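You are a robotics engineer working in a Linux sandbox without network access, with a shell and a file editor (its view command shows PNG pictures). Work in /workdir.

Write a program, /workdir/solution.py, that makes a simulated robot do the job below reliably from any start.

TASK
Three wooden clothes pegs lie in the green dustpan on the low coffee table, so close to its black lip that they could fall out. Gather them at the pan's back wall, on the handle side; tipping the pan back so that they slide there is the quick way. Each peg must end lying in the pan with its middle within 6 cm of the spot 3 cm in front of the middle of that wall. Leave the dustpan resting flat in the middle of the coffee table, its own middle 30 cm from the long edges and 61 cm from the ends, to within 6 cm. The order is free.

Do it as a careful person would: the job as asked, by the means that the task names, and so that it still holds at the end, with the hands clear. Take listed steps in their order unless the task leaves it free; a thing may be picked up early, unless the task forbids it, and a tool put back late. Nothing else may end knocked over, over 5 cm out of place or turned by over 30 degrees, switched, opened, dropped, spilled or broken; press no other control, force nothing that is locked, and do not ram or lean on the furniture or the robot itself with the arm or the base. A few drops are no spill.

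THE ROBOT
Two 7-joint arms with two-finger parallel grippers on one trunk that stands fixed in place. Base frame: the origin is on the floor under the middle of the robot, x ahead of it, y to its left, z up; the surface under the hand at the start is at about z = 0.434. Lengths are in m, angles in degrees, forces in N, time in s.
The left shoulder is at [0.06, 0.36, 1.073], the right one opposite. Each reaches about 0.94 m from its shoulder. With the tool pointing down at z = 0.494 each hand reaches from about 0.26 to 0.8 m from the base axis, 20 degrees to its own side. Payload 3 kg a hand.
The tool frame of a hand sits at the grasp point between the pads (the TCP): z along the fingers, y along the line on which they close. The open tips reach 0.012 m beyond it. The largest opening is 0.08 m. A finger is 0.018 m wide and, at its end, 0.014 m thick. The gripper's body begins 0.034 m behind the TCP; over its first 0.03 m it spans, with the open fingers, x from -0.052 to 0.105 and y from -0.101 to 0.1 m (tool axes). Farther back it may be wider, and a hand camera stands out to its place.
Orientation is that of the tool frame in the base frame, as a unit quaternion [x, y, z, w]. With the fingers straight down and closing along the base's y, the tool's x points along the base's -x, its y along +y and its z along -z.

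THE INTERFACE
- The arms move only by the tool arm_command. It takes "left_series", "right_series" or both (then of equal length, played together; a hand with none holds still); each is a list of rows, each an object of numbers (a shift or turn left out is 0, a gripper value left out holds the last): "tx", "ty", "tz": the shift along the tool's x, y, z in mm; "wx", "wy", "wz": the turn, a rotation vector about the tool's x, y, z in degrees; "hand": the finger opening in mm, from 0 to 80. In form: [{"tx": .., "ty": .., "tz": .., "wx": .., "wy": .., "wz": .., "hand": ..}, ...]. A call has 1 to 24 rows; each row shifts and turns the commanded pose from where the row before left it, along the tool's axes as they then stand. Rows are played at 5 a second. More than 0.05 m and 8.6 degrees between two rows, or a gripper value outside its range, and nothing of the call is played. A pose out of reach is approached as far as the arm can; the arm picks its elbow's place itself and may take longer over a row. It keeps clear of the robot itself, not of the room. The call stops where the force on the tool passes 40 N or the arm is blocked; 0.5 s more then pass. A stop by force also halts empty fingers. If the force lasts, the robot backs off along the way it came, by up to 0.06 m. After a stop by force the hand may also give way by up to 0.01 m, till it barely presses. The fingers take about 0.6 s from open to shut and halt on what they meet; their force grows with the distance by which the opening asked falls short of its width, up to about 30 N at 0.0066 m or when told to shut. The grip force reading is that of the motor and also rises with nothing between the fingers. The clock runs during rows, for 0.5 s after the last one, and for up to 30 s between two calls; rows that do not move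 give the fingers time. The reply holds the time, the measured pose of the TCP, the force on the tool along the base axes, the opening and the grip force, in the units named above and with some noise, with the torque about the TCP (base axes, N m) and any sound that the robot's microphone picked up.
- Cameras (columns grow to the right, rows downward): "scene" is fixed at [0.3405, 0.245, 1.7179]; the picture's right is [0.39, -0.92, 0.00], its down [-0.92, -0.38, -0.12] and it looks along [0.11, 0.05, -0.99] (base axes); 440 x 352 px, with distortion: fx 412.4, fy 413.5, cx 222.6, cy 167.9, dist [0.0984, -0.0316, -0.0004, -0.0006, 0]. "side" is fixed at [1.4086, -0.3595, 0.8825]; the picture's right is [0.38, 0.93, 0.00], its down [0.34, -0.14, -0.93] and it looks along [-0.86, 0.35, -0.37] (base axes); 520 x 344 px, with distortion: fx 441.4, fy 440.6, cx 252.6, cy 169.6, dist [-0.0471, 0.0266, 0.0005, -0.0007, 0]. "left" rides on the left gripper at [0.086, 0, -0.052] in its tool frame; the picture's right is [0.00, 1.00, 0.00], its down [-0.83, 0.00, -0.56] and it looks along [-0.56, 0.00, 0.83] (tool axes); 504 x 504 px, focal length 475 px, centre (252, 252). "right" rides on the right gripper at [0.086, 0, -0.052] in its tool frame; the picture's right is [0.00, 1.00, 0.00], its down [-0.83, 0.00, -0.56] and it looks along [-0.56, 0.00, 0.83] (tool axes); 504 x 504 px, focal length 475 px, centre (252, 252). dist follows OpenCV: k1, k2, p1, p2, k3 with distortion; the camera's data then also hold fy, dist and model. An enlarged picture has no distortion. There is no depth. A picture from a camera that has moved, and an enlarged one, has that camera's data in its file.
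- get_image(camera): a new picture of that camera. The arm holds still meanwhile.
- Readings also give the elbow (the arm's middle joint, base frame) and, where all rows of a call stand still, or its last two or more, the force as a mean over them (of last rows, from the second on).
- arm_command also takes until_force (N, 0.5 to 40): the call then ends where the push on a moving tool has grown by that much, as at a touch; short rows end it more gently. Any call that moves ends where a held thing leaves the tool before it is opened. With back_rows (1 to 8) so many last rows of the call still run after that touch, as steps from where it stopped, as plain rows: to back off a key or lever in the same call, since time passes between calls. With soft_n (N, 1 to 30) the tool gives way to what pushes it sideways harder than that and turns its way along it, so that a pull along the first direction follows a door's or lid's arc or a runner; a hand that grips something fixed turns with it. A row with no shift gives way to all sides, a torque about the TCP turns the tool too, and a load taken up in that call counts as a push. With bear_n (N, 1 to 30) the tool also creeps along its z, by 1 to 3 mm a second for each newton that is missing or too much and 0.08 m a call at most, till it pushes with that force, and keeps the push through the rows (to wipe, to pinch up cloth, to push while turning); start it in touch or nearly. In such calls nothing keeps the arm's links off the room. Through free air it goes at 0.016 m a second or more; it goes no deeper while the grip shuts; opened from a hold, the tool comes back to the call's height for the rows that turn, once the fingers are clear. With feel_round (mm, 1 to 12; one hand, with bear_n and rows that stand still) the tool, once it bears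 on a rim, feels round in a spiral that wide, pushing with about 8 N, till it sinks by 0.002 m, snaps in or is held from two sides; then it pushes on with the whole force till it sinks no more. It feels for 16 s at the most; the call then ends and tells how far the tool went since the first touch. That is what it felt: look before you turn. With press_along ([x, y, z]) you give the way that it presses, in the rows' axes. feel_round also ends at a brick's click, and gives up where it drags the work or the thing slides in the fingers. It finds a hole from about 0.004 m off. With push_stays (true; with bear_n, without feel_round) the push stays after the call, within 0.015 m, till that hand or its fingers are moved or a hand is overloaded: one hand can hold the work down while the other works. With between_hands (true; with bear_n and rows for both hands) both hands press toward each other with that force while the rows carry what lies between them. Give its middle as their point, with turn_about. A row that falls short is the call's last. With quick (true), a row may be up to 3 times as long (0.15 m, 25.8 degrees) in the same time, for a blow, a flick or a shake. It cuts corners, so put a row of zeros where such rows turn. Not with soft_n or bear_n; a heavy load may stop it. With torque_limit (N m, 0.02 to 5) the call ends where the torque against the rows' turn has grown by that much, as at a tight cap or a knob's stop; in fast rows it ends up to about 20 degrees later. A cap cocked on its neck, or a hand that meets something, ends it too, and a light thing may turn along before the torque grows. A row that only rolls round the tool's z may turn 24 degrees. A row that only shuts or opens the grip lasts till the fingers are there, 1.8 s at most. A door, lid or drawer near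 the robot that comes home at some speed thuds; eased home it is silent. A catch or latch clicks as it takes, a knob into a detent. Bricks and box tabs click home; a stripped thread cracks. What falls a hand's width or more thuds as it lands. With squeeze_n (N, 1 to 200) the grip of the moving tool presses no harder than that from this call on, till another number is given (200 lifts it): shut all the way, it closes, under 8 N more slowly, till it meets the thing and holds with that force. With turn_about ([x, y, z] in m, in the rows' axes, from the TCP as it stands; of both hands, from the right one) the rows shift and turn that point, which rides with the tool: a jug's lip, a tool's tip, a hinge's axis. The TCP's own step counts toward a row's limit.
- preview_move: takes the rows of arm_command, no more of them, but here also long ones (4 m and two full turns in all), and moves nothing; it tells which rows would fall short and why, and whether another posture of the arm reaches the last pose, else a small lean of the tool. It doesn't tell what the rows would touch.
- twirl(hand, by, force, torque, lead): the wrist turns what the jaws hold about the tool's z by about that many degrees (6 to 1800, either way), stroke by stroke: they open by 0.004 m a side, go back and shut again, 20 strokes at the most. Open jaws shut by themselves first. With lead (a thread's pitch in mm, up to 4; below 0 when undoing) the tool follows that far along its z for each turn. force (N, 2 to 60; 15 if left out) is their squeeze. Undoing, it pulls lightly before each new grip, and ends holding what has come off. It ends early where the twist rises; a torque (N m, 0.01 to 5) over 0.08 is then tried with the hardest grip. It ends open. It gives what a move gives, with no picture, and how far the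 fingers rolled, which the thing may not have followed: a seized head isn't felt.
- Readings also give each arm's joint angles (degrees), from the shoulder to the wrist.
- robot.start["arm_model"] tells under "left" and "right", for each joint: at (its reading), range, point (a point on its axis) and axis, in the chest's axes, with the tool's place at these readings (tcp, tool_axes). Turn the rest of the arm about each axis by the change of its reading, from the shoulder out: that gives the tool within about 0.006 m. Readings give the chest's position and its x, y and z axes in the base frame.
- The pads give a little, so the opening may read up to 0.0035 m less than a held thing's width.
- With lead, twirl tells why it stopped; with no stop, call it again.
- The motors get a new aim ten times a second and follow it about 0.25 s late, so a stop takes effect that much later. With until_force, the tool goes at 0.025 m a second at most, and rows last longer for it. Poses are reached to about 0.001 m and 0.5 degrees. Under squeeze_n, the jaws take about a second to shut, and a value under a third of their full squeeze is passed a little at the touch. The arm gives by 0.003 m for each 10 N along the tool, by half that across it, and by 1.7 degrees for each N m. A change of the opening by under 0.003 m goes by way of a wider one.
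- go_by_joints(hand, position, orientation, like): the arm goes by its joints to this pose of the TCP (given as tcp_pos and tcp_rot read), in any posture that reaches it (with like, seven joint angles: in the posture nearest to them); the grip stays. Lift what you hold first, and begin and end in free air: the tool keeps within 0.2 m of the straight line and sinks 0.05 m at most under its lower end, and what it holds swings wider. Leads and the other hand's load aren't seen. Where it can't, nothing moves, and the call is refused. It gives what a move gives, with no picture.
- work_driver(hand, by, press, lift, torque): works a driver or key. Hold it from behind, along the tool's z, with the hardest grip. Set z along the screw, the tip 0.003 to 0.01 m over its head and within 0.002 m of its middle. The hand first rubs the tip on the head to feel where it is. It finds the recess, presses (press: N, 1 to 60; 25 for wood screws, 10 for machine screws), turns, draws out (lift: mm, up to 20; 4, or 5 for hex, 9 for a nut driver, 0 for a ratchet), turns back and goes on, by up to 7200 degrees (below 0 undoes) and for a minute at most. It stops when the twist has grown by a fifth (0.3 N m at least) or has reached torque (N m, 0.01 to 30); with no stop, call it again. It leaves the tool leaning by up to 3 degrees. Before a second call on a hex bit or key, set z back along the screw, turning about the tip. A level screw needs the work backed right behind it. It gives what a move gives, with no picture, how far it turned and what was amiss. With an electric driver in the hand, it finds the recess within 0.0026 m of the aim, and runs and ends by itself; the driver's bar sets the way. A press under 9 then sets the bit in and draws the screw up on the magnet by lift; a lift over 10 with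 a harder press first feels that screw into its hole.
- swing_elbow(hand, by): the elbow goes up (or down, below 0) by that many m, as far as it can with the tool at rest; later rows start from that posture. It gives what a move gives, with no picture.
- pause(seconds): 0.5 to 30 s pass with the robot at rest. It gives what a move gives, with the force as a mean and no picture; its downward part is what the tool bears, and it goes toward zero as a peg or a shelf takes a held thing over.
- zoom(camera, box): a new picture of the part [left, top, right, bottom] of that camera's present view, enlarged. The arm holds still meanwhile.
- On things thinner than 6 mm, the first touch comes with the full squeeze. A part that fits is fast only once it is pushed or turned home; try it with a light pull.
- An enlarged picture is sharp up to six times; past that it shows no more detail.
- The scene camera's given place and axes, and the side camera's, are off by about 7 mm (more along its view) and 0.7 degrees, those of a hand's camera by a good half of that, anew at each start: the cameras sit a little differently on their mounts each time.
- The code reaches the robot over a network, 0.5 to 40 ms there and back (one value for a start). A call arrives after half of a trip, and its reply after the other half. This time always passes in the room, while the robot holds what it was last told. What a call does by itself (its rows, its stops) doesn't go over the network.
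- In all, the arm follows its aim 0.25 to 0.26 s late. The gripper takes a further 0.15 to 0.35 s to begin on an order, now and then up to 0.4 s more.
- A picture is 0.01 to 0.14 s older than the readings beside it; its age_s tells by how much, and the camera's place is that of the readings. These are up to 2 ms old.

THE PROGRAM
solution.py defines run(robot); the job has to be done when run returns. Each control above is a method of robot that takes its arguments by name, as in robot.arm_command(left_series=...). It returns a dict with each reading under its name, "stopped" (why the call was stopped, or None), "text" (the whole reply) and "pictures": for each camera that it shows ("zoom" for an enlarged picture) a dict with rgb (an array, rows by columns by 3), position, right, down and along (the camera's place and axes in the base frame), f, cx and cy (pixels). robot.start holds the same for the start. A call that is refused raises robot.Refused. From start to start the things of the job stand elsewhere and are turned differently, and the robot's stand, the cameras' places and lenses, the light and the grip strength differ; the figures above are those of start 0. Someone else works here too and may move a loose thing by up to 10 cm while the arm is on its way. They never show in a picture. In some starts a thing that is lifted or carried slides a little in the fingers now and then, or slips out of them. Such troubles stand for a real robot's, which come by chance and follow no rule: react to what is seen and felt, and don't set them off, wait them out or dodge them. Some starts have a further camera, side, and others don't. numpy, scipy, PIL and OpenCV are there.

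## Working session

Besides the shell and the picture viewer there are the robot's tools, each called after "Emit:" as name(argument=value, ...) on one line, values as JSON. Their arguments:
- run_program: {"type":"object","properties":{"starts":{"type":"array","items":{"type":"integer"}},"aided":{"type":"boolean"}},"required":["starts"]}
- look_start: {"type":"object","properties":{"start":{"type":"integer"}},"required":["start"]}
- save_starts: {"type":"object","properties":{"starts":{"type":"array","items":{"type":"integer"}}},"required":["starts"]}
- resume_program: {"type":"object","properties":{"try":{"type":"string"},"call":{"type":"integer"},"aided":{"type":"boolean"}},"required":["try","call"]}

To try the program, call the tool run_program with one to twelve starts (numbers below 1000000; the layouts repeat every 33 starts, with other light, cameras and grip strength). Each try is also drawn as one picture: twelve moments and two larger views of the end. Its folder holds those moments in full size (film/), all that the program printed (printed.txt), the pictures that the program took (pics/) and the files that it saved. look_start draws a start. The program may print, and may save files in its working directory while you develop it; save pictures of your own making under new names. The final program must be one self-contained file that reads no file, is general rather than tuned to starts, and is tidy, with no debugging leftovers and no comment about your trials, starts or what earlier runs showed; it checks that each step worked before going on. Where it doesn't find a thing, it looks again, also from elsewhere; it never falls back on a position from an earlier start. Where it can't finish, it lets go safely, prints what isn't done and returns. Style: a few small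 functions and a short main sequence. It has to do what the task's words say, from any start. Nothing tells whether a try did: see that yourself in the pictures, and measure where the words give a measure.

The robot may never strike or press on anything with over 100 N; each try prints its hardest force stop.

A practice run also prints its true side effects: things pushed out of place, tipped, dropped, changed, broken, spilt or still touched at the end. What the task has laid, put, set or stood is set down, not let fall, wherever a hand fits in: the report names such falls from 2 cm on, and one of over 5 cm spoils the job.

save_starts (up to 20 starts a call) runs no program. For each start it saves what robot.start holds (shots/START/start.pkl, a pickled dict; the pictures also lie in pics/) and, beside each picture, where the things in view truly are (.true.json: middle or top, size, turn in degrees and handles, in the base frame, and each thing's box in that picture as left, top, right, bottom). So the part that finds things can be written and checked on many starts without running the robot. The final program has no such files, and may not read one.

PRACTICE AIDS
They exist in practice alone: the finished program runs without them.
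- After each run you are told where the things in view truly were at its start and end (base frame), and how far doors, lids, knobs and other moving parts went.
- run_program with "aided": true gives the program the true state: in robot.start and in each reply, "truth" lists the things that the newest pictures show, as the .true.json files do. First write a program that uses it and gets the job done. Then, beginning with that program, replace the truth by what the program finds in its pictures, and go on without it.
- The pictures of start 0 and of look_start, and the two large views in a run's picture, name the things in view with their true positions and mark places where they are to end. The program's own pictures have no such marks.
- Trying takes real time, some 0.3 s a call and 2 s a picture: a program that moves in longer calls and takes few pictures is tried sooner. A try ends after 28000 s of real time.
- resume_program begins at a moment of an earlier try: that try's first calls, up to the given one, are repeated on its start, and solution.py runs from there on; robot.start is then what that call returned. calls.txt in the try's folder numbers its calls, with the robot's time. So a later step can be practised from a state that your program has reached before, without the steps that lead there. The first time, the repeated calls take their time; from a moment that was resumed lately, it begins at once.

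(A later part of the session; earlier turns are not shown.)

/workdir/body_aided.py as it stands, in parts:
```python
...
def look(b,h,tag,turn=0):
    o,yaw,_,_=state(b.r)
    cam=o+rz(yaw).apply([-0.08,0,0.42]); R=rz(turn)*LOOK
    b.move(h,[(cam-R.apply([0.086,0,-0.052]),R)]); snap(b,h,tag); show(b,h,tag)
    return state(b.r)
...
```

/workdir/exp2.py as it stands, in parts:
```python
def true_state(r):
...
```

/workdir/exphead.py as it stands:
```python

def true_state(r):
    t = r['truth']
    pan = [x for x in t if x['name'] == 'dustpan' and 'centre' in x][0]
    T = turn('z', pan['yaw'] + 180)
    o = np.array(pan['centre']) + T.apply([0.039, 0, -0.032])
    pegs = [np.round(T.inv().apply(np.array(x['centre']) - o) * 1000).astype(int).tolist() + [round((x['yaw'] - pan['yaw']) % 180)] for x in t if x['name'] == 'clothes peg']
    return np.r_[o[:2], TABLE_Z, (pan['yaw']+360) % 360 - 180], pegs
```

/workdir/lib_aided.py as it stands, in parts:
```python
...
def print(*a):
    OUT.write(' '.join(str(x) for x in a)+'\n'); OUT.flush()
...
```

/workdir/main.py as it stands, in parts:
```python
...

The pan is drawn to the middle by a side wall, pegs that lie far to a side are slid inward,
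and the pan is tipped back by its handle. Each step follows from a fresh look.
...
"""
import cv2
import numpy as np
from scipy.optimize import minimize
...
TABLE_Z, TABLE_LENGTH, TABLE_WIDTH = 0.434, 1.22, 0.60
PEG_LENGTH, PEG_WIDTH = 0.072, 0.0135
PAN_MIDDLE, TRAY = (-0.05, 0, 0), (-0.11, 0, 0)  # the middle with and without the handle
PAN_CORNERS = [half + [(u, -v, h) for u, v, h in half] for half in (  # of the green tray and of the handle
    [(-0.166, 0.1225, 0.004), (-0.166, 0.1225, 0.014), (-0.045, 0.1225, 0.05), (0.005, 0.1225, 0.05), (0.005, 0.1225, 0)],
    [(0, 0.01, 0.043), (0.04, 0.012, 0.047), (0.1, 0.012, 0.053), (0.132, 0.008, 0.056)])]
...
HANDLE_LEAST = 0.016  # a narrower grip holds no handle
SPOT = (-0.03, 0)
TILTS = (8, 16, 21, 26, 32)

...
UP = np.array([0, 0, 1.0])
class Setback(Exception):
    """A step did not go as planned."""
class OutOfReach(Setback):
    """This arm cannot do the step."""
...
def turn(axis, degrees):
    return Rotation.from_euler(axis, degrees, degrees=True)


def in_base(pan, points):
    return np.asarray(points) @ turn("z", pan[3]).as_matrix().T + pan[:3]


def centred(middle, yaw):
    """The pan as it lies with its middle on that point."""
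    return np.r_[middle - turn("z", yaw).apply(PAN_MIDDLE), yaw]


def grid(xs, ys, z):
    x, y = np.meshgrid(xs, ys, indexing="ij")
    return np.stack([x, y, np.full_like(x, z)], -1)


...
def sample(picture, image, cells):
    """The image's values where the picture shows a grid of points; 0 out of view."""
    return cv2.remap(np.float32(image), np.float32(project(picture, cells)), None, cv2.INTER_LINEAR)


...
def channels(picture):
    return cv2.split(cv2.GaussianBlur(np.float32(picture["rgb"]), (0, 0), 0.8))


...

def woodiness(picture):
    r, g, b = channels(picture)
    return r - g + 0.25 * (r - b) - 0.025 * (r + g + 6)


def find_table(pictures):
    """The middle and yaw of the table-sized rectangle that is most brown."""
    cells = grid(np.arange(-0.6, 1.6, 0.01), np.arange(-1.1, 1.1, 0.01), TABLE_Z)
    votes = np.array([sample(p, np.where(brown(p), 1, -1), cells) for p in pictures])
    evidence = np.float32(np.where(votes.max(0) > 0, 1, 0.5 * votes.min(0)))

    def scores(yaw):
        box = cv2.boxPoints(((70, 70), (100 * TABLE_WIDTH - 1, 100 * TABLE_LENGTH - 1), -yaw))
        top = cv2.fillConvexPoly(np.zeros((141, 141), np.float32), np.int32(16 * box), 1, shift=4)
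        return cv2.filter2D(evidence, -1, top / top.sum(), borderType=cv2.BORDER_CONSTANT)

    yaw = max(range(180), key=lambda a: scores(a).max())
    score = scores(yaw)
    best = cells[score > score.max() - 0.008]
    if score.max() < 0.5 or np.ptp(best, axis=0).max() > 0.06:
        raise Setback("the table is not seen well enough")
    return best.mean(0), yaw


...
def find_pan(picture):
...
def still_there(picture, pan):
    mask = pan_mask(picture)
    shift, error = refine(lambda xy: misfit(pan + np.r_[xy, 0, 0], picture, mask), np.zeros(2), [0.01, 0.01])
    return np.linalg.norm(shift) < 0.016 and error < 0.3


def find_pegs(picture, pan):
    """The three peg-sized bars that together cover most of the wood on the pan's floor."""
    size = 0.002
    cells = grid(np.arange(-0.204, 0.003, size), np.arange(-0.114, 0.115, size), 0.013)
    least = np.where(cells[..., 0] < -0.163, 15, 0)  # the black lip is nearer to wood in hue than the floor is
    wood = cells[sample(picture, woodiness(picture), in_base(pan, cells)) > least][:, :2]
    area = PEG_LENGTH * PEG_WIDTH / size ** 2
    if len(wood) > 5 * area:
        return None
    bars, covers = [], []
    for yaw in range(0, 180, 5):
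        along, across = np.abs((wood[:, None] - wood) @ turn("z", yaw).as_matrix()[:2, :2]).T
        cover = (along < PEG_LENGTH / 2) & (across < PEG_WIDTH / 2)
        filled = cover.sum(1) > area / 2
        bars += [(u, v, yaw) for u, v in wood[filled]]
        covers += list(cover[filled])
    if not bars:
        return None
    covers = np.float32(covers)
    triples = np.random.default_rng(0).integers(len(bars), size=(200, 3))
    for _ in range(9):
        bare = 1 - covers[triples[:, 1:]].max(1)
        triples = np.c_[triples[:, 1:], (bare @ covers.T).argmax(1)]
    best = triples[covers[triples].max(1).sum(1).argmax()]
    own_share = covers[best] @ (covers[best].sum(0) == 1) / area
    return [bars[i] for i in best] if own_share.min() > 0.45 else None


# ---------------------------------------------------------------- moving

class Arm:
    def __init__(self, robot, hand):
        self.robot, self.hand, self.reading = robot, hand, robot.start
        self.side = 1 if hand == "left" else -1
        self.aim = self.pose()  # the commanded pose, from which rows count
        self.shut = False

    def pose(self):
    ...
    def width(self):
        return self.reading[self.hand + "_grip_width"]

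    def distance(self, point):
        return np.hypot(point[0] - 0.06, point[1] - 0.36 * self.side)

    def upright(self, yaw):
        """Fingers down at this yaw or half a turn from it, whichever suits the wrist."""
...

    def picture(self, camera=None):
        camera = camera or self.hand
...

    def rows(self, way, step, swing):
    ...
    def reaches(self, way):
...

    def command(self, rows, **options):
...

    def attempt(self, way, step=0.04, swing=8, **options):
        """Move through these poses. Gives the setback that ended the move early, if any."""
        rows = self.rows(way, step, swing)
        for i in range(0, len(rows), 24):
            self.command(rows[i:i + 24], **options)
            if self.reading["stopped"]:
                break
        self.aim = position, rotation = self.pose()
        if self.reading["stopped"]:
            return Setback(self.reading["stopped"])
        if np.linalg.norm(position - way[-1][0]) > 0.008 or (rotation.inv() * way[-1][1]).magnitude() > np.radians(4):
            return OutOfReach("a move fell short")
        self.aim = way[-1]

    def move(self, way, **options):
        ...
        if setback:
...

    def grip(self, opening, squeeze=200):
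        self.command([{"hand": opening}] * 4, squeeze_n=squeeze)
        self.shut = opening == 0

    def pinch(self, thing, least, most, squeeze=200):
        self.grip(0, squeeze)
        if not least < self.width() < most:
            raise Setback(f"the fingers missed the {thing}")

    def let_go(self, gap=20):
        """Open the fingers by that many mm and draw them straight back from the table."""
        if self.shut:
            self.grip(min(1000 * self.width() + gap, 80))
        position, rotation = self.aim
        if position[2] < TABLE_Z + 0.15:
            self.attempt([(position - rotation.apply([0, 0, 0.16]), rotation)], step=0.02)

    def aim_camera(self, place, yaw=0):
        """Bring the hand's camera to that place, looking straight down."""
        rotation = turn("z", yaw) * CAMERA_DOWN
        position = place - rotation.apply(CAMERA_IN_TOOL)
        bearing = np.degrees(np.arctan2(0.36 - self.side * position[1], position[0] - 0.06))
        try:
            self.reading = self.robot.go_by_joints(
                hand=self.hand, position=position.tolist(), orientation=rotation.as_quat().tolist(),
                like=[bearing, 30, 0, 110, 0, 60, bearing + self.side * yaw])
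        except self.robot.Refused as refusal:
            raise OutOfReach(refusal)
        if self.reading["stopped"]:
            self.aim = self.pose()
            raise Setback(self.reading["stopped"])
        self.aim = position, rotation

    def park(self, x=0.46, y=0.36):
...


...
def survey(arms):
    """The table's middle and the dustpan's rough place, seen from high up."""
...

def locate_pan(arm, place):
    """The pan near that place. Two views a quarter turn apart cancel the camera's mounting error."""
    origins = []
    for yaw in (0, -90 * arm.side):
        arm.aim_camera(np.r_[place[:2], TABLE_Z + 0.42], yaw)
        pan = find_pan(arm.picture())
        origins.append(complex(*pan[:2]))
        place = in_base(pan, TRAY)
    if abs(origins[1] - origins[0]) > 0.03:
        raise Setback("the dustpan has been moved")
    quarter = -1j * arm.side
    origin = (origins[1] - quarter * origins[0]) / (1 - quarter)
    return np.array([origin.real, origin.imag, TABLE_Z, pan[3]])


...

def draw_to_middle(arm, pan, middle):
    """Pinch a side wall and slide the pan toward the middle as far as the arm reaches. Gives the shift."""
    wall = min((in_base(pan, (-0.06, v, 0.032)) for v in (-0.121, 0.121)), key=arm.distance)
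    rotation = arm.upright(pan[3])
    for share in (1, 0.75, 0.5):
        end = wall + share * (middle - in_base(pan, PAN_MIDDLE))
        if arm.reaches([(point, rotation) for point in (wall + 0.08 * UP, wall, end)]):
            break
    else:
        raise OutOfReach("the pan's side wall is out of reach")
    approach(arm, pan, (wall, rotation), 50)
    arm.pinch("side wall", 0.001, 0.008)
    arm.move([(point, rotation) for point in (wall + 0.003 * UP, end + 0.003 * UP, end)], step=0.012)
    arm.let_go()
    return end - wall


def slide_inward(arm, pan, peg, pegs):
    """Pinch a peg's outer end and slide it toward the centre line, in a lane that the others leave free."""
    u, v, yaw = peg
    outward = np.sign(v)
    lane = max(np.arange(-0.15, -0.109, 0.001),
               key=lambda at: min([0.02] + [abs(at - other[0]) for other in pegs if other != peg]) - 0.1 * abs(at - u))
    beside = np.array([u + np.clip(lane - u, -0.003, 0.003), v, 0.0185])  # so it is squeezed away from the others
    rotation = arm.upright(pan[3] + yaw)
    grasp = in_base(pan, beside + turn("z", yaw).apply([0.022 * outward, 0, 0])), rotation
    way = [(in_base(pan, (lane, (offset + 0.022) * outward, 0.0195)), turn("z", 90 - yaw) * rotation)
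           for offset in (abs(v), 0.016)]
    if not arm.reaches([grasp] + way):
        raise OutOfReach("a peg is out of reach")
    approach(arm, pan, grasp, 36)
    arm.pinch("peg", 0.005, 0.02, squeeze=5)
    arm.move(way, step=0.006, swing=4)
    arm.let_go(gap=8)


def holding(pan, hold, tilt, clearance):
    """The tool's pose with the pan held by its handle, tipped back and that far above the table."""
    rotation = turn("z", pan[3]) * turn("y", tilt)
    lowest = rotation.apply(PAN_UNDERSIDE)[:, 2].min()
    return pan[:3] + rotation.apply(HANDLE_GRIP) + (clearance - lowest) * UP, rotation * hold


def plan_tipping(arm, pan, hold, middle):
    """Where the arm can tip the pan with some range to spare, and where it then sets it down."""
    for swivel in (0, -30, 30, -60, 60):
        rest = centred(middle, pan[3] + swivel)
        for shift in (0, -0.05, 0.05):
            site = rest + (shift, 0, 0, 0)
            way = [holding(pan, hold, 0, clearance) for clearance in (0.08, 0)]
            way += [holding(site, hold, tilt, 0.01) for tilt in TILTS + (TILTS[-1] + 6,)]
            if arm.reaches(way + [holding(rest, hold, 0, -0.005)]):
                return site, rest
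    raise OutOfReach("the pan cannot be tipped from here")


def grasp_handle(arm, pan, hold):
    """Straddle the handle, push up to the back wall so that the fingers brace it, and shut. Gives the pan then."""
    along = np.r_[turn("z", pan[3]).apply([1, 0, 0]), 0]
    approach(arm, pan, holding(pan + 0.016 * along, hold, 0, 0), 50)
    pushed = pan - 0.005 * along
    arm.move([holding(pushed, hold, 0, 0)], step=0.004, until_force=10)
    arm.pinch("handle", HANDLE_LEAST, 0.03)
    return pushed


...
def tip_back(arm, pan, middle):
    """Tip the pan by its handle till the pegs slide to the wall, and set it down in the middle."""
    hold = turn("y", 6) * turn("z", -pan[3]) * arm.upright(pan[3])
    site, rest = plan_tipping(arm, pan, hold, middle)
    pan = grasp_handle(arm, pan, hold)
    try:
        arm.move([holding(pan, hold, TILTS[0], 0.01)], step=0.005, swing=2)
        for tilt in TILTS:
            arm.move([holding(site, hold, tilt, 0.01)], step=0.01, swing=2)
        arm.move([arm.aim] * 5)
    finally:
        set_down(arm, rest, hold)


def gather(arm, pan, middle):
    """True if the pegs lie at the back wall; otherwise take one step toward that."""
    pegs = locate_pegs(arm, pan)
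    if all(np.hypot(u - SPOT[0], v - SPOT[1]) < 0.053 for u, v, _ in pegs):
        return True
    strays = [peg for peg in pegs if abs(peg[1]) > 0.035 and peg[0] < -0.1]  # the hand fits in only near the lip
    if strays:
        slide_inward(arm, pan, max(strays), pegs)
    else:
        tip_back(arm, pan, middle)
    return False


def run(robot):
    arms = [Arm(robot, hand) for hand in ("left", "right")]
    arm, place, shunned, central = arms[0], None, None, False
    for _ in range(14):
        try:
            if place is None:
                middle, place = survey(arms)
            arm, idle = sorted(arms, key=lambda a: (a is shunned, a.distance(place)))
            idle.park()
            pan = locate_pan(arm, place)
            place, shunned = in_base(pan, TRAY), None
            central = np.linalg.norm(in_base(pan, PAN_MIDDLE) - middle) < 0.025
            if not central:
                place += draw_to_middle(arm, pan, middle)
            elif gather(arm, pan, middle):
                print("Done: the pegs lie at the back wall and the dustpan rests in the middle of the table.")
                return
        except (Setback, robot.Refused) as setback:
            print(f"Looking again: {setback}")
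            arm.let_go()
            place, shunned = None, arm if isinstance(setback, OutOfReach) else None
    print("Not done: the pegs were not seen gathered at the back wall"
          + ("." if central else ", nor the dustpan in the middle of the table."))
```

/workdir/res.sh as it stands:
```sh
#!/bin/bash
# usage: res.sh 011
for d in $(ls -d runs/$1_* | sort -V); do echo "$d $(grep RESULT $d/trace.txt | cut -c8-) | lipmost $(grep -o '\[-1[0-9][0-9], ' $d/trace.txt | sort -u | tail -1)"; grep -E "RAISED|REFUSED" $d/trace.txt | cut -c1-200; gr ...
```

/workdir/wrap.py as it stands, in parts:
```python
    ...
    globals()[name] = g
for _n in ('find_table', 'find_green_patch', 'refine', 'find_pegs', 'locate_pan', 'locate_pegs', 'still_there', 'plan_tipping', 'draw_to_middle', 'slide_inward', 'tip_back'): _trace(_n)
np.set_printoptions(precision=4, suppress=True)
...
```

```bash
cd /workdir && cp main.py main_v3.py && python3 - <<'E'
s=open('main.py').read()
def cut(a,b,new):
    global s
    i=s.index(a); j=s.index(b,i) if b else len(s)
    s=s[:i]+new+s[j:]
def rep(a,b):
    global s
    assert s.count(a)==1,(a,s.count(a)); s=s.replace(a,b)

rep("pegs that lie far to a side are slid inward,","pegs that lie far to a side are dragged inward,")
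rep("PEG_LENGTH, PEG_WIDTH = 0.072, 0.0135\n","PEG_LENGTH, PEG_WIDTH, CELL = 0.072, 0.0135, 0.002  # pegs are sought on a grid of such cells\n")
cut("def woodiness","def find_table",'''def warm(picture):
    r, g, b = channels(picture)
    return r - g + 0.25 * (r - b) > 0.025 * (r + g + 6)


def pale_streaks(picture):
    r, g, b = channels(picture)
    return cv2.morphologyEx(np.log(np.maximum(3 * r - g - b, 0) + 80), cv2.MORPH_TOPHAT, np.ones((25, 25))) > 0.65


''')
rep('''def grid(xs, ys, z):''','''def on_pan_floor(u, v):
    return (-0.163 < u) & (u < 0.01) & (abs(v) < 0.115)


def grid(xs, ys, z):''')
cut("def find_pegs","# ---------------------------------------------------------------- moving",'''def best_cover(covers, count):
    """So many rows as together cover the most columns, and how many they cover."""
    teams = np.random.default_rng(0).integers(len(covers), size=(200, count))
    for _ in range(9):
        bare = 1 - covers[teams[:, 1:]].max(1)
        teams = np.c_[teams[:, 1:], (bare @ covers.T).argmax(1)]
    covered = covers[teams].max(1).sum(1)
    return teams[covered.argmax()], covered.max()


def fit_pegs(wood):
    """The three peg-sized bars that cover most of these points; None if two do nearly as well."""
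    area = PEG_LENGTH * PEG_WIDTH / CELL ** 2
    if not area < len(wood) < 6 * area:
        return None
    bars, covers = [], []
    for yaw in range(0, 180, 5):
        along, across = np.abs((wood[:, None] - wood) @ turn("z", yaw).as_matrix()[:2, :2]).T
        cover = (along < PEG_LENGTH / 2) & (across < PEG_WIDTH / 2)
        filled = cover.sum(1) > 0.45 * area
        bars += [(u, v, yaw) for u, v in wood[filled]]
        covers += list(cover[filled])
    if not bars:
        return None
    (_, by_two), (best, by_three) = (best_cover(np.float32(covers), count) for count in (2, 3))
    return [bars[i] for i in best] if by_three - by_two > 0.45 * area else None


def find_pegs(picture):
    """The three pegs, sought in the pan and then around it. Their hue tells only against the green floor."""
    pan = find_pan(picture)
    for margin in (0, 0.1):
        cells = grid(np.arange(-0.204 - margin, 0.003 + margin, CELL), np.arange(-0.114 - margin, 0.115 + margin, CELL), 0.013)
        by_hue, by_light = (sample(picture, cue(picture), in_base(pan, cells)) > 0.5 for cue in (warm, pale_streaks))
        pegs = fit_pegs(cells[by_light | by_hue & on_pan_floor(cells[..., 0], cells[..., 1])][:, :2])
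        if pegs:
            return pegs
    raise Setback("three pegs are not seen at the dustpan")


''')
rep("        self.shut = False\n","        self.holds = False\n")
cut("    def grip(self","    def aim_camera",'''    def grip(self, opening, squeeze=200):
        self.command([{"hand": opening}] * 4, squeeze_n=squeeze)

    def pinch(self, thing, least, most, squeeze=200):
        self.holds = True
        self.grip(0, squeeze)
        if not least < self.width() < most:
            raise Setback(f"the fingers missed the {thing}")

    def let_go(self, gap=20):
        """Loosen any hold by that many mm, draw straight back from the table and open wide."""
        if self.holds:
            self.grip(min(1000 * self.width() + gap, 80))
            self.holds = False
        position, rotation = self.aim
        if position[2] < TABLE_Z + 0.15:
            self.attempt([(position - rotation.apply([0, 0, 0.16]), rotation)], step=0.02)
        if self.width() < 0.075:
            self.grip(80)

''')
cut("def locate_pan","def draw_to_middle",'''def look(arm, place, find, yaw=0):
    """What is found in the hand's picture from over that place or, failing that, from beside it."""
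    for offset in ((0, 0, 0.42), (0.04, 0.05, 0.45), (-0.04, -0.04, 0.39)):
        arm.aim_camera(np.r_[place[:2], TABLE_Z] + offset, yaw)
        try:
            return find(arm.picture())
        except Setback as setback:
            trouble = setback
    raise trouble


def locate_pan(arm, place):
    """The pan near that place. Two views a quarter turn apart cancel the camera's mounting error."""
    first = look(arm, place, find_pan)
    second = look(arm, in_base(first, TRAY), find_pan, -90 * arm.side)
    if np.linalg.norm(second[:2] - first[:2]) > 0.03:
        raise Setback("the dustpan has been moved")
    quarter = -1j * arm.side
    origin = (complex(*second[:2]) - quarter * complex(*first[:2])) / (1 - quarter)
    return np.array([origin.real, origin.imag, TABLE_Z, second[3]])


def approach(arm, pan, pose, opening):
    """Hover over a pose, make sure that the pan is still there, and come down gently."""
    hover = pose[0] + 0.08 * UP, pose[1]
    arm.move([hover])
    if not still_there(arm.picture(), pan):
        arm.let_go()
        now = locate_pan(arm, in_base(pan, TRAY))
        if np.linalg.norm(in_base(now, PAN_CORNERS[0]) - in_base(pan, PAN_CORNERS[0]), axis=1).max() > 0.01:
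            raise Setback("the dustpan has been moved")
        arm.move([hover])
    arm.grip(opening)
    arm.move([pose], step=0.004, until_force=5)


''')
cut("def slide_inward","def holding",'''def put_back(arm, pan, peg):
    """Pick up a peg that has left the pan's floor and lay it across the middle of that floor."""
    u, v, yaw = peg
    rotation = arm.upright(pan[3] + yaw)
    across = turn("z", 90 - yaw) * rotation
    grasp, lifted = ((in_base(pan, (u, v, h)), rotation) for h in (0.017, 0.07))
    carried, laid = ((in_base(pan, (-0.085, 0, h)), across) for h in (0.07, 0.022))
    if not arm.reaches([grasp, lifted, carried, laid]):
        raise OutOfReach("a fallen peg is out of reach")
    approach(arm, pan, grasp, 36)
    arm.pinch("peg", 0.005, 0.02, squeeze=10)
    arm.move([lifted, carried], step=0.015, swing=6)
    arm.attempt([laid], step=0.004, until_force=3)
    arm.let_go(gap=8)


def free_lane(peg, pegs):
    """The u near this peg's at which it can pass the others."""
    return max(np.arange(-0.15, -0.05, 0.001),
               key=lambda u: min([0.02] + [abs(u - other[0]) for other in pegs if other != peg]) - 0.1 * abs(u - peg[0]))


def drag_inward(arm, pan, peg, pegs):
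    """Press the shut fingertips on a peg's outer end and drag it toward the pan's centre line."""
    u, v, yaw = peg
    lane, offset = (free_lane(peg, pegs), 0.016) if u < -0.05 else (u, 0.035)
    tip = np.clip((u, v, 0) + turn("z", yaw).apply([0.02 * np.sign(v), 0, 0]), (-1, -0.09, 0), (-0.005, 0.09, 0))
    rotation = arm.upright(pan[3])

    def pose(du, dv, h):
        return in_base(pan, tip + (du, dv, h)), rotation

    off_the_wall = pose(min(-0.016 - tip[0], 0), 0, ON_PEG + 0.008)
    way = [pose(lane - u, dv, ON_PEG) for dv in (0, offset * np.sign(v) - v)]
    if not arm.reaches([off_the_wall] + way):
        raise OutOfReach("a peg is out of reach")
    approach(arm, pan, off_the_wall, 0)
    arm.move([pose(0, 0, ON_PEG + 0.008)], step=0.004)
    if not arm.attempt([pose(0, 0, ON_PEG - 0.006)], step=0.002, until_force=2.5):
        raise Setback("the fingertips missed the peg")
    arm.move(way, step=0.003, bear_n=4)
    arm.let_go()


''')
rep("SPOT = (-0.03, 0)\n","ON_PEG = 0.0253  # the tool's h with the fingertips on a peg in the pan\nSPOT = (-0.03, 0)\n")
cut("def gather",None,'''def run(robot):
    arms = [Arm(robot, hand) for hand in ("left", "right")]
    arm, place, shunned, central, gathered = arms[0], None, None, False, False
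    for _ in range(16):
        try:
            if place is None:
                middle, place = survey(arms)
            arm, idle = sorted(arms, key=lambda a: (a is shunned, a.distance(place)))
            idle.park()
            pan = locate_pan(arm, place)
            place, shunned = in_base(pan, TRAY), None
            pegs = look(arm, place, find_pegs)
            central = np.linalg.norm(in_base(pan, PAN_MIDDLE) - middle) < 0.025
            gathered = all(np.hypot(u - SPOT[0], v - SPOT[1]) < 0.053 for u, v, _ in pegs)
            fallen = [peg for peg in pegs if not on_pan_floor(*peg[:2])]
            strays = [peg for peg in pegs if abs(peg[1]) > 0.042]
            if fallen:
                put_back(arm, pan, fallen[0])
            elif not central:
                place += draw_to_middle(arm, pan, middle)
            elif gathered:
                print("Done: the pegs lie at the back wall and the dustpan rests in the middle of the table.")
                return
            elif strays:
                drag_inward(arm, pan, max(strays), pegs)
            else:
                tip_back(arm, pan, middle)
        except (Setback, robot.Refused) as setback:
            print(f"Looking again: {setback}")
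            arm.let_go()
            place, shunned = None, arm if isinstance(setback, OutOfReach) else None
    if not gathered:
        print("Not done: the pegs were not seen gathered at the back wall.")
    if not central:
        print("Not done: the dustpan was not seen in the middle of the table.")
''')
open('main.py','w').write(s)
w=open('wrap.py').read()
w=w.replace("'find_pegs', 'locate_pan', 'locate_pegs', 'still_there'","'find_pan', 'find_pegs', 'locate_pan', 'still_there'").replace("'slide_inward'","'drag_inward', 'put_back'")
open('wrap.py','w').write(w)
E
cat main.py wrap.py > solution.py && python3 -c "import solution" && rm trace.txt; wc -l main.py
```

```text
531 main.py
```

Emit:
run_program(starts=[41,45,79,73], aided=true)

```text
start 41: the program ran to its end; ended at 141 s after 86 calls; force stops 0; side effects: none; picture: runs/018_start41/film.png
truly, at the start (base frame, m): clothes peg middle [0.491, -0.2, 0.443], turned 88.0 degrees; dustpan top [0.545, -0.15, 0.439], turned 180.0 degrees; clothes peg middle [0.478, -0.141, 0.443], turned 90.0 degrees; clothes peg middle [0.491, -0.1, 0.443], turned 92.0 degrees; dustpan middle [0.583, -0.15, 0.466], turned 180.0 degrees; coffee table top [0.448, 0.091, 0.434], turned 87.0 degrees
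truly, at the end (base frame, m): clothes peg middle [0.486, 0.072, 0.442], turned 104.0 degrees; dustpan top [0.422, 0.095, 0.439], turned -180.0 degrees; clothes peg middle [0.465, 0.104, 0.442], turned 91.0 degrees; clothes peg middle [0.495, 0.119, 0.442], turned 90.0 degrees; dustpan middle [0.46, 0.095, 0.466], turned -180.0 degrees; coffee table top [0.448, 0.091, 0.434], turned 87.0 degrees
Done: the pegs lie at the back wall and the dustpan rests in the middle of the table.

start 45: the program ran to its end; ended at 140 s after 86 calls; force stops 0; side effects: none; picture: runs/018_start45/film.png
truly, at the start (base frame, m): clothes peg middle [0.446, -0.292, 0.443], turned 88.0 degrees; dustpan top [0.5, -0.242, 0.439], turned -180.0 degrees; clothes peg middle [0.433, -0.233, 0.443], turned 90.0 degrees; clothes peg middle [0.446, -0.192, 0.443], turned 92.0 degrees; dustpan middle [0.538, -0.242, 0.466], turned -180.0 degrees; coffee table top [0.448, 0.091, 0.434], turned 87.0 degrees
truly, at the end (base frame, m): clothes peg middle [0.479, 0.064, 0.442], turned 90.0 degrees; dustpan top [0.417, 0.084, 0.439], turned -180.0 degrees; clothes peg middle [0.467, 0.093, 0.442], turned 89.0 degrees; clothes peg middle [0.491, 0.1, 0.442], turned 90.0 degrees; dustpan middle [0.455, 0.084, 0.466], turned -180.0 degrees; coffee table top [0.448, 0.091, 0.434], turned 87.0 degrees
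Done: the pegs lie at the back wall and the dustpan rests in the middle of the table.

start 79: the program ran to its end; ended at 163 s after 103 calls; force stops 0; side effects: none; picture: runs/018_start79/film.png
truly, at the start (base frame, m): clothes peg middle [0.615, 0.15, 0.443], turned -92.0 degrees; dustpan top [0.561, 0.1, 0.439], turned 0.0 degrees; clothes peg middle [0.628, 0.091, 0.443], turned -90.0 degrees; clothes peg middle [0.615, 0.05, 0.443], turned -88.0 degrees; dustpan middle [0.523, 0.1, 0.466], turned 0.0 degrees; coffee table top [0.452, -0.141, 0.434], turned -93.0 degrees
truly, at the end (base frame, m): clothes peg middle [0.447, -0.087, 0.442], turned -117.0 degrees; dustpan top [0.483, -0.151, 0.439], turned -29.0 degrees; clothes peg middle [0.436, -0.13, 0.442], turned -137.0 degrees; clothes peg middle [0.409, -0.132, 0.442], turned -119.0 degrees; dustpan middle [0.45, -0.132, 0.466], turned -29.0 degrees; coffee table top [0.452, -0.141, 0.434], turned -93.0 degrees
Looking again: a move fell short
Looking again: it found no way there; nothing moved
Done: the pegs lie at the back wall and the dustpan rests in the middle of the table.

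start 73: the program ran to its end; ended at 164 s after 102 calls; force stops 0; side effects: none; picture: runs/018_start73/film.png
truly, at the start (base frame, m): clothes peg middle [0.498, -0.139, 0.443], turned 133.0 degrees; dustpan top [0.501, -0.065, 0.439], turned -135.0 degrees; clothes peg middle [0.447, -0.106, 0.443], turned 135.0 degrees; clothes peg middle [0.427, -0.067, 0.443], turned 137.0 degrees; dustpan middle [0.527, -0.038, 0.466], turned -135.0 degrees; coffee table top [0.429, 0.204, 0.434], turned 132.0 degrees
truly, at the end (base frame, m): clothes peg middle [0.47, 0.214, 0.442], turned 134.0 degrees; dustpan top [0.414, 0.184, 0.439], turned -135.0 degrees; clothes peg middle [0.442, 0.225, 0.442], turned 130.0 degrees; clothes peg middle [0.453, 0.249, 0.442], turned 135.0 degrees; dustpan middle [0.441, 0.211, 0.466], turned -135.0 degrees; coffee table top [0.429, 0.204, 0.434], turned 132.0 degrees
Done: the pegs lie at the back wall and the dustpan rests in the middle of the table.
```

```bash
cd /workdir && ./res.sh 018; cat > drags.sh <<'E'
#!/bin/bash
for d in "$@"; do echo $d; grep -B4 "drag_inward ->" $d/trace.txt | grep " arm " | sed -E 's/ T \[[^]]*\] w [^ ]* g [^ ]* q \[[^]]*\]//' | cut -c1-200 | awk 'NR%4==1||NR%4==2'; done
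E
chmod +x drags.sh; ./drags.sh runs/018_*; sed -n '/plan_tipping/,$p' runs/018_start79/trace.txt | sed -E 's/ T \[[^]]*\]//' | cut -c1-250 | head -44
```

```text
runs/018_start41 t 140.5 calls 86 pan off 13 tilt 0 yaw 0.0 pegs [29, 10, 35] table [0.448, 0.091, 0.434] | lipmost [-145, 
runs/018_start45 t 140.1 calls 86 pan off 10 tilt 0 yaw 0.0 pegs [25, 9, 31] table [0.448, 0.091, 0.434] | lipmost [-144, 
runs/018_start73 t 164.4 calls 102 pan off 14 tilt 0 yaw 45.0 pegs [23, 9, 32] table [0.429, 0.204, 0.434] | lipmost [-144, 
runs/018_start79 t 163.5 calls 103 pan off 9 tilt 0 yaw 151.0 pegs [41, 7, 33] table [0.452, -0.141, 0.434] | lipmost [-145, 
    tip_back RAISED a move fell short
93 go_by_joints REFUSED it found no way there; nothing moved
    locate_pan RAISED it found no way there; nothing moved
runs/018_start41
36 arm left 59.6 [0.3677, 0.167, 0.4604] F [0.3, -0.3, 0.3] pan [0.5, 0.095, 0.434] 0.0 tilt 0 [[-131, -50, 9, 88], [-144, 9, 9, 90], [-130, 51, 9, 92]] STOP stopped in row 6 (left hand): the force on
37 arm left 64.1 [0.3887, 0.131, 0.4604] F [1.2, 1.6, 3.1] pan [0.5, 0.095, 0.434] 0.0 tilt 0 [[-131, -50, 9, 88], [-144, 9, 9, 90], [-109, 15, 9, 92]] 
52 arm left 86.8 [0.3692, 0.0281, 0.4604] F [0.1, -0.2, 0.5] pan [0.5, 0.095, 0.434] 0.0 tilt 0 [[-131, -49, 9, 87], [-144, 9, 9, 90], [-109, 15, 9, 92]] STOP stopped in row 6 (left hand): the force o
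53 arm left 89.7 [0.3729, 0.0575, 0.4604] F [0.1, -0.7, 5.0] pan [0.5, 0.095, 0.434] 0.0 tilt 0 [[-126, -23, 9, 87], [-144, 9, 9, 90], [-109, 15, 9, 92]] 
runs/018_start45
36 arm left 60.2 [0.3616, 0.1582, 0.4607] F [-0.1, 0.4, 0.3] pan [0.492, 0.085, 0.434] 0.0 tilt 0 [[-131, -50, 9, 88], [-144, 9, 9, 90], [-131, 50, 9, 92]] STOP stopped in row 5 (left hand): the force
37 arm left 64.7 [0.383, 0.123, 0.4602] F [-0.5, 0.4, 6.6] pan [0.492, 0.085, 0.434] 0.0 tilt 0 [[-131, -50, 9, 88], [-144, 9, 9, 90], [-109, 15, 9, 92]] 
52 arm left 87.1 [0.3599, 0.0181, 0.4606] F [-0.8, -0.2, -0.2] pan [0.492, 0.085, 0.434] 0.0 tilt 0 [[-131, -51, 9, 88], [-144, 9, 9, 90], [-109, 15, 9, 92]] STOP stopped in row 6 (left hand): the for
53 arm left 90.5 [0.3665, 0.0489, 0.4604] F [-1.1, -1.8, 4.8] pan [0.492, 0.085, 0.434] 0.0 tilt 0 [[-124, -20, 9, 88], [-144, 9, 9, 90], [-109, 15, 9, 92]] 
runs/018_start73
52 arm left 83.1 [0.326, 0.1927, 0.4605] F [-0.6, -0.5, 1.1] pan [0.467, 0.237, 0.434] 45.0 tilt 0 [[-130, -50, 9, 88], [-144, 8, 9, 90], [-130, 50, 9, 92]] STOP stopped in row 6 (left hand): the forc
53 arm left 87.4 [0.3643, 0.1833, 0.4605] F [-0.1, -0.9, 2.9] pan [0.467, 0.237, 0.434] 45.0 tilt 0 [[-130, -50, 9, 88], [-144, 8, 9, 90], [-109, 16, 9, 93]] 
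68 arm left 110.7 [0.423, 0.0951, 0.4606] F [-0.1, -0.7, 0.4] pan [0.467, 0.237, 0.434] 45.0 tilt 0 [[-130, -50, 9, 88], [-144, 8, 9, 90], [-109, 16, 9, 93]] STOP stopped in row 6 (left hand): the for
69 arm left 113.8 [0.4033, 0.1196, 0.4602] F [0.1, -1.0, 4.4] pan [0.467, 0.237, 0.434] 45.0 tilt 0 [[-127, -19, 9, 88], [-144, 8, 9, 90], [-109, 16, 9, 93]] 
runs/018_start79
41 arm right 67.0 [0.5406, -0.207, 0.4604] F [-0.4, 0.1, 0.4] pan [0.409, -0.136, 0.434] -180.0 tilt 0 [[-131, -50, 9, 88], [-144, 9, 9, 90], [-130, 50, 9, 92]] STOP stopped in row 6 (right hand): the
42 arm right 71.5 [0.5196, -0.1722, 0.4601] F [-0.2, -1.2, 3.6] pan [0.409, -0.136, 0.434] -180.0 tilt 0 [[-131, -50, 9, 88], [-144, 9, 9, 90], [-110, 15, 9, 92]] 
57 arm right 93.4 [0.5397, -0.068, 0.4603] F [-0.1, 0.4, 0.4] pan [0.409, -0.136, 0.434] -180.0 tilt 0 [[-131, -50, 9, 88], [-144, 9, 9, 90], [-110, 15, 9, 92]] STOP stopped in row 6 (right hand): the
58 arm right 96.5 [0.5359, -0.0984, 0.4604] F [-1.0, 0.8, 4.4] pan [0.409, -0.136, 0.434] -180.0 tilt 0 [[-127, -20, 9, 88], [-144, 9, 9, 90], [-110, 15, 9, 92]] 
    plan_tipping -> (array([  0.4145,  -0.1113,   0.434 , 150.4089]), array([  0.4145,  -0.1113,   0.434 , 150.4089])) 0.0
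71 arm right 109.5 [0.3771, -0.1381, 0.5461] F [-0.2, -0.4, 0.0] w 0.0793 g 0.0 q [36, 65, 5, 132, 20, -23, 18] pan [0.409, -0.136, 0.434] -180.0 tilt 0 [[-127, -19, 9, 88], [-144, 9, 9, 90], [-110, 15, 9, 92]] 
72 get_image {'camera': 'right'}
    refine -> (array([0.0003, 0.0006]), (0.27864370472673977)) 0.0
    still_there -> np.True_ 0.0
73 arm right 111.3 [0.3768, -0.1376, 0.5458] F [-0.3, 0.0, -0.1] w 0.0504 g 0.1 q [36, 65, 5, 132, 20, -23, 18] pan [0.409, -0.136, 0.434] -180.0 tilt 0 [[-127, -19, 9, 88], [-144, 9, 9, 90], [-110, 15, 9, 92]] 
74 arm right 115.8 [0.376, -0.1373, 0.4683] F [-0.2, 0.6, -0.4] w 0.0504 g 0.1 q [36, 78, 4, 120, 19, -24, 19] pan [0.409, -0.136, 0.434] -180.0 tilt 0 [[-127, -19, 9, 88], [-144, 9, 9, 90], [-110, 15, 9, 92]] 
75 arm right 117.5 [0.3979, -0.1372, 0.4678] F [0.2, 0.5, 0.2] w 0.0504 g 0.1 q [35, 78, 3, 117, 18, -21, 18] pan [0.414, -0.136, 0.434] -180.0 tilt 0 [[-127, -20, 9, 88], [-144, 8, 9, 90], [-110, 15, 9, 92]] 
76 arm right 119.2 [0.3978, -0.1373, 0.4677] F [0.7, -0.5, 0.8] w 0.0218 g 31.0 q [35, 78, 3, 117, 18, -21, 18] pan [0.414, -0.137, 0.434] -180.0 tilt 0 [[-127, -20, 9, 88], [-144, 8, 9, 90], [-110, 15, 9, 93]] 
77 arm right 120.6 [0.3923, -0.1376, 0.4751] F [-0.5, 0.0, -3.5] w 0.0218 g 30.5 q [39, 80, 3, 119, 21, -32, 20] pan [0.414, -0.137, 0.444] -180.0 tilt 8 [[-127, -20, 9, 88], [-144, 8, 9, 90], [-109, 15, 9, 93]] 
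78 arm right 124.3 [0.3971, -0.101, 0.4751] F [-0.8, 0.3, -3.5] w 0.0218 g 30.6 q [54, 79, 0, 110, 50, -17, 34] pan [0.415, -0.111, 0.444] 151.0 tilt 8 [[-127, -19, 9, 87], [-144, 9, 9, 89], [-110, 15, 9, 92]] 
79 arm right 125.6 [0.3942, -0.0993, 0.4729] F [0.2, 0.3, -2.0] w 0.0218 g 31.0 q [69, 84, -8, 107, 60, -16, 38] pan [0.416, -0.112, 0.444] 150.0 tilt 16 [[-120, -20, 10, 87], [-137, 8, 10, 90], [-104, 15, 9, 92]] 
80 arm right 127.0 [0.3913, -0.097, 0.4765] F [-0.9, -0.3, -2.2] w 0.0218 g 30.5 q [82, 88, -15, 104, 79, -11, 31] pan [0.415, -0.111, 0.45] 150.0 tilt 21 [[-29, -33, 9, 68], [-30, 8, 9, 65], [-3, 20, 8, 90]] 
81 arm right 128.7 [0.3914, -0.0969, 0.4765] F [1.2, 1.0, -2.6] w 0.0218 g 31.3 q [82, 88, -15, 104, 79, -11, 31] pan [0.415, -0.111, 0.45] 150.0 tilt 21 [[-14, -38, 9, 92], [-25, 5, 8, 73], [-3, 20, 8, 90]]  right hand out of reach, approached as fa
82 arm right 131.4 [0.401, -0.1054, 0.4816] F [0.1, 1.0, -2.3] w 0.0218 g 30.6 q [43, 76, 5, 111, 52, -14, 22] pan [0.415, -0.113, 0.446] 151.0 tilt 1 [[-14, -38, 9, 92], [-25, 5, 9, 72], [-3, 20, 10, 90]] 
83 arm right 133.8 [0.4007, -0.1055, 0.468] F [0.5, 0.3, -2.9] w 0.0218 g 30.7 q [43, 79, 5, 108, 52, -14, 22] pan [0.415, -0.114, 0.434] 151.0 tilt 0 [[-14, -39, 8, 92], [-25, 4, 9, 72], [-3, 19, 8, 90]] STOP stopped in row 10 (right hand): the forc
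84 arm right 136.2 [0.4016, -0.1048, 0.4677] F [0.6, 0.5, -1.3] w 0.042 g 0.0 q [44, 79, 5, 108, 52, -14, 22] pan [0.416, -0.113, 0.434] 151.0 tilt 0 [[-15, -38, 8, 92], [-26, 5, 8, 72], [-3, 20, 8, 90]] 
85 arm right 138.3 [0.3859, -0.095, 0.6268] F [0.3, 0.6, -0.5] w 0.042 g 0.0 q [53, 50, -1, 133, 58, -7, 24] pan [0.416, -0.113, 0.434] 151.0 tilt 0 [[-15, -38, 8, 92], [-26, 5, 8, 72], [-3, 20, 8, 90]] 
86 arm right 140.0 [0.3858, -0.0942, 0.6276] F [-0.7, -0.1, -0.1] w 0.0797 g 0.1 q [54, 50, -1, 133, 58, -6, 24] pan [0.416, -0.113, 0.434] 151.0 tilt 0 [[-15, -38, 8, 92], [-26, 5, 8, 72], [-3, 20, 8, 90]] 
    tip_back RAISED a move fell short
87 go_ right 143.4 [0.5026, -0.3604, 1.0988] F [-0.7, -0.1, 0.8] w 0.0797 g 0.0 q [3, 3, -3, 109, 0, 102, 0] pan [0.416, -0.113, 0.434] 151.0 tilt 0 [[-15, -38, 8, 92], [-26, 5, 8, 72], [-3, 20, 8, 90]] 
88 get_image {'camera': 'scene'}
89 get_image {'camera': 'left'}
90 get_image {'camera': 'right'}
    find_table -> (array([ 0.458, -0.136,  0.434]), 88) 3.7
    find_green_patch -> array([ 0.4745, -0.1472,  0.454 ]) 0.0
91 go_ left 149.7 [0.5162, -0.1478, 0.763] F [-0.2, 0.0, 1.0] w 0.0797 g 0.1 q [35, 67, 13, 58, 11, 81, 38] pan [0.416, -0.113, 0.434] 151.0 tilt 0 [[-15, -38, 8, 92], [-26, 5, 8, 72], [-3, 20, 8, 90]] 
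92 get_image {'camera': 'left'}
    refine -> (array([  0.4184,  -0.1122,   0.4335, 150.5578]), (0.021736923768506836)) 0.1
    find_pan -> array([  0.4184,  -0.1122,   0.4335, 150.5578]) 0.2
93 go_by_joints REFUSED it found no way there; nothing moved
    locate_pan RAISED it found no way there; nothing moved
94 go_ left 152.5 [0.502, 0.3605, 1.0989] F [0.1, 0.1, -0.1] w 0.0797 g 0.1 q [2, 3, -2, 109, 0, 102, 0] pan [0.416, -0.113, 0.434] 151.0 tilt 0 [[-15, -38, 8, 92], [-26, 5, 8, 72], [-3, 20, 8, 90]] 
95 get_image {'camera': 'scene'}
96 get_image {'camera': 'left'}
97 get_image {'camera': 'right'}
    find_table -> (array([ 0.458, -0.136,  0.434]), 88) 3.8
    find_green_patch -> array([ 0.4745, -0.1478,  0.454 ]) 0.0
98 go_ right 158.9 [0.5167, -0.1485, 0.7629] F [0.4, -0.2, -0.2] w 0.0797 g 0.1 q [16, 39, 5, 109, 10, 64, 14] pan [0.416, -0.113, 0.434] 151.0 tilt 0 [[-15, -38, 8, 92], [-26, 5, 8, 72], [-3, 20, 8, 90]] 
99 get_image {'camera': 'right'}
    refine -> (array([  0.4164,  -0.1138,   0.4349, 151.2439]), (0.028034851055941362)) 0.1
    find_pan -> array([  0.4164,  -0.1138,   0.4349, 151.2439]) 0.1
100 go_ right 160.8 [0.5128, -0.1252, 0.7626] F [-0.4, -0.2, 0.1] w 0.0797 g 0.1 q [45, 36, -10, 117, -28, 51, -32] pan [0.416, -0.113, 0.434] 151.0 tilt 0 [[-15, -38, 8, 92], [-26, 5, 8, 72], [-3, 20, 8, 90]] 
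101 get_image {'camera': 'right'}
```

```bash
cd /workdir && python3 - <<'E'
head=open('exphead.py').read()
open('exp2.py','w').write(head+'''
def run(robot):
    arm = Arm(robot, 'right')
    r = robot.get_image(camera='right')
    pan, pegs = true_state(r)
    print(pan, pegs)
    middle = np.array([0.452, -0.141, TABLE_Z])
    hold = turn("y", 6) * turn("z", -pan[3]) * arm.upright(pan[3])
    for swivel in (0, -15, -30, -45, -60, -75, -90, 30, 60, 90):
        out = []
        for shift in ((0, 0), (-0.05, 0), (0.05, 0), (0.1, 0), (0, -0.06), (0, 0.06)):
            site = centred(middle, pan[3] + swivel) + (*shift, 0, 0)
            way = [holding(site, hold, tilt, 0.01) for tilt in range(8, 62, 4)]
            t = robot.preview_move(right_series=arm.rows(way, 4, 360))['text']
            import re
            m = re.search(r'\\d+', t)
            out.append(60 if 'fall short' not in t else 4 * int(m.group()))
        print(swivel, out, t[:100])
''')
E
cat main.py exp2.py > solution.py; grep -n "" runs/018_start79/calls.txt | sed -n 76,79p
```

```text
76:76 119.2 s arm_command
77:77 120.6 s arm_command
78:78 124.3 s arm_command
79:79 125.6 s arm_command
```

Emit:
resume_program(try="018_start79", call=77, aided=true)

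```text
start 79: the program ran to its end; ended at 121 s after 61 calls; force stops 0; side effects: dustpan is still touched; picture: runs/019_start79/film.png
truly, at the start (base frame, m): clothes peg middle [0.615, 0.15, 0.443], turned -92.0 degrees; dustpan top [0.561, 0.1, 0.439], turned 0.0 degrees; clothes peg middle [0.628, 0.091, 0.443], turned -90.0 degrees; clothes peg middle [0.615, 0.05, 0.443], turned -88.0 degrees; dustpan middle [0.523, 0.1, 0.466], turned 0.0 degrees; coffee table top [0.452, -0.141, 0.434], turned -93.0 degrees
truly, at the end (base frame, m): clothes peg middle [0.538, -0.117, 0.47], turned -92.0 degrees; dustpan top [0.489, -0.137, 0.459], turned 0.0 degrees; clothes peg middle [0.555, -0.145, 0.473], turned -90.0 degrees; clothes peg middle [0.521, -0.152, 0.468], turned -87.0 degrees; dustpan middle [0.448, -0.137, 0.481], turned 0.0 degrees; coffee table top [0.452, -0.141, 0.434], turned -93.0 degrees
[ 4.09e-01 -1.37e-01  4.34e-01 -1.80e+02] [[-129, -20, 21, 88], [-146, 8, 24, 90], [-112, 15, 19, 93]]
0 [8, 4, 16, 20, 4, 16] right hand would fall short: row 4, 5, 6, 7, 8, 9, 10, 11, 12, 13, 14 (row 4: the arm would meet the
-15 [20, 4, 32, 40, 12, 16] right hand would fall short: row 4, 6, 7, 8, 9, 10, 11, 12, 13, 14 (row 4: the arm would meet the ro
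-30 [40, 12, 28, 36, 32, 12] right hand would fall short: row 3, 4, 5, 6, 7, 8, 9, 10, 11, 12, 13, 14 (row 3: the arm would meet 
-45 [16, 12, 32, 44, 20, 20] right hand would fall short: row 5, 6, 7, 8, 9, 10, 11, 12, 13, 14 (row 5: the arm would meet the ro
-60 [24, 12, 36, 44, 28, 24] right hand would fall short: row 6, 7, 8, 9, 10, 11, 12, 13, 14 (row 6: the arm would meet the robot
-75 [28, 20, 40, 36, 36, 28] right hand would fall short: row 7, 8, 9, 10, 11, 12, 13, 14 (row 7: the arm would meet the robot's 
-90 [28, 24, 24, 20, 36, 20] right hand would fall short: row 5, 6, 7, 8, 9, 10, 11, 12, 13, 14 (row 5: joint 2, 7 at its end (1 
30 [4, 4, 8, 16, 4, 8] right hand would fall short: row 2, 3, 4, 5, 6, 7, 8, 9, 10, 11, 12, 13, 14 (row 2: joint 6 at its e
60 [4, 4, 48, 48, 4, 4] right hand would fall short: row 1, 3, 4, 5, 6, 7, 8, 9, 10, 11, 12, 13, 14 (row 1: joint 6 at its e
90 [4, 4, 60, 60, 4, 60] every row is in reach
```

```bash
cd /workdir && cat > ed.py <<'E'
s=open('main.py').read()
def cut(a,b,new):
    global s
    i=s.index(a); j=s.index(b,i) if b else len(s)
    s=s[:i]+new+s[j:]
def rep(a,b):
    global s
    assert s.count(a)==1,(a,s.count(a)); s=s.replace(a,b)
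def save(): open('main.py','w').write(s)
E
python3 - <<'E'
exec(open('ed.py').read())
rep('''        if self.width() < 0.075:
            self.grip(80)
''','')
rep("Loosen any hold by that many mm, draw straight back from the table and open wide.","Loosen any hold by that many mm and draw the fingers straight back from the table.")
rep('''        self.aim = position, rotation

    def park''','''        self.aim = position, rotation
        if self.width() < 0.075:
            self.grip(80)

    def park''')
rep("Bring the hand's camera to that place, looking straight down.","Bring the hand's camera to that place, looking straight down past open fingers.")
cut("def plan_tipping","def grasp_handle",'''def plan_tipping(arm, pan, hold, rest):
    """A place near the pan's resting place where the arm can tip it with some range to spare."""
    for spare, swivel, shift in product((12, 4), (0, -30, 30, -45, 45, -60, 60), (0, -0.05, 0.05, 0.1)):
        site = centred(in_base(rest, PAN_MIDDLE) + (shift, 0, 0), rest[3] + swivel)
        way = [holding(pan, hold, 0, clearance) for clearance in (0.08, 0)]
        way += [holding(site, hold, tilt, 0.01) for tilt in TILTS + (TILTS[-1] + spare,)]
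        if arm.reaches(way + [holding(rest, hold, 0, -0.005)]):
            return site
    raise OutOfReach("the pan cannot be tipped from here")


''')
rep("    site, rest = plan_tipping(arm, pan, hold, middle)\n","    rest = centred(middle, pan[3])\n    site = plan_tipping(arm, pan, hold, rest)\n")
rep("import cv2\n","from itertools import product\n\nimport cv2\n")
save()
E
cat main.py wrap.py > solution.py
```

```text
(no output)
```

Emit:
resume_program(try="013_start41", call=74, aided=true)

```text
start 41: the program ran to its end; ended at 174 s after 35 calls; force stops 0; side effects: none; picture: runs/020_start41/film.png
truly, at the start (base frame, m): clothes peg middle [0.491, -0.2, 0.443], turned 88.0 degrees; dustpan top [0.545, -0.15, 0.439], turned 180.0 degrees; clothes peg middle [0.478, -0.141, 0.443], turned 90.0 degrees; clothes peg middle [0.491, -0.1, 0.443], turned 92.0 degrees; dustpan middle [0.583, -0.15, 0.466], turned 180.0 degrees; coffee table top [0.448, 0.091, 0.434], turned 87.0 degrees
truly, at the end (base frame, m): clothes peg middle [0.484, 0.082, 0.442], turned 68.0 degrees; dustpan top [0.426, 0.094, 0.439], turned -179.0 degrees; clothes peg middle [0.48, 0.106, 0.442], turned 68.0 degrees; clothes peg middle [0.5, 0.055, 0.442], turned 91.0 degrees; dustpan middle [0.464, 0.094, 0.466], turned -179.0 degrees; coffee table top [0.448, 0.091, 0.434], turned 87.0 degrees
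Done: the pegs lie at the back wall and the dustpan rests in the middle of the table.
```

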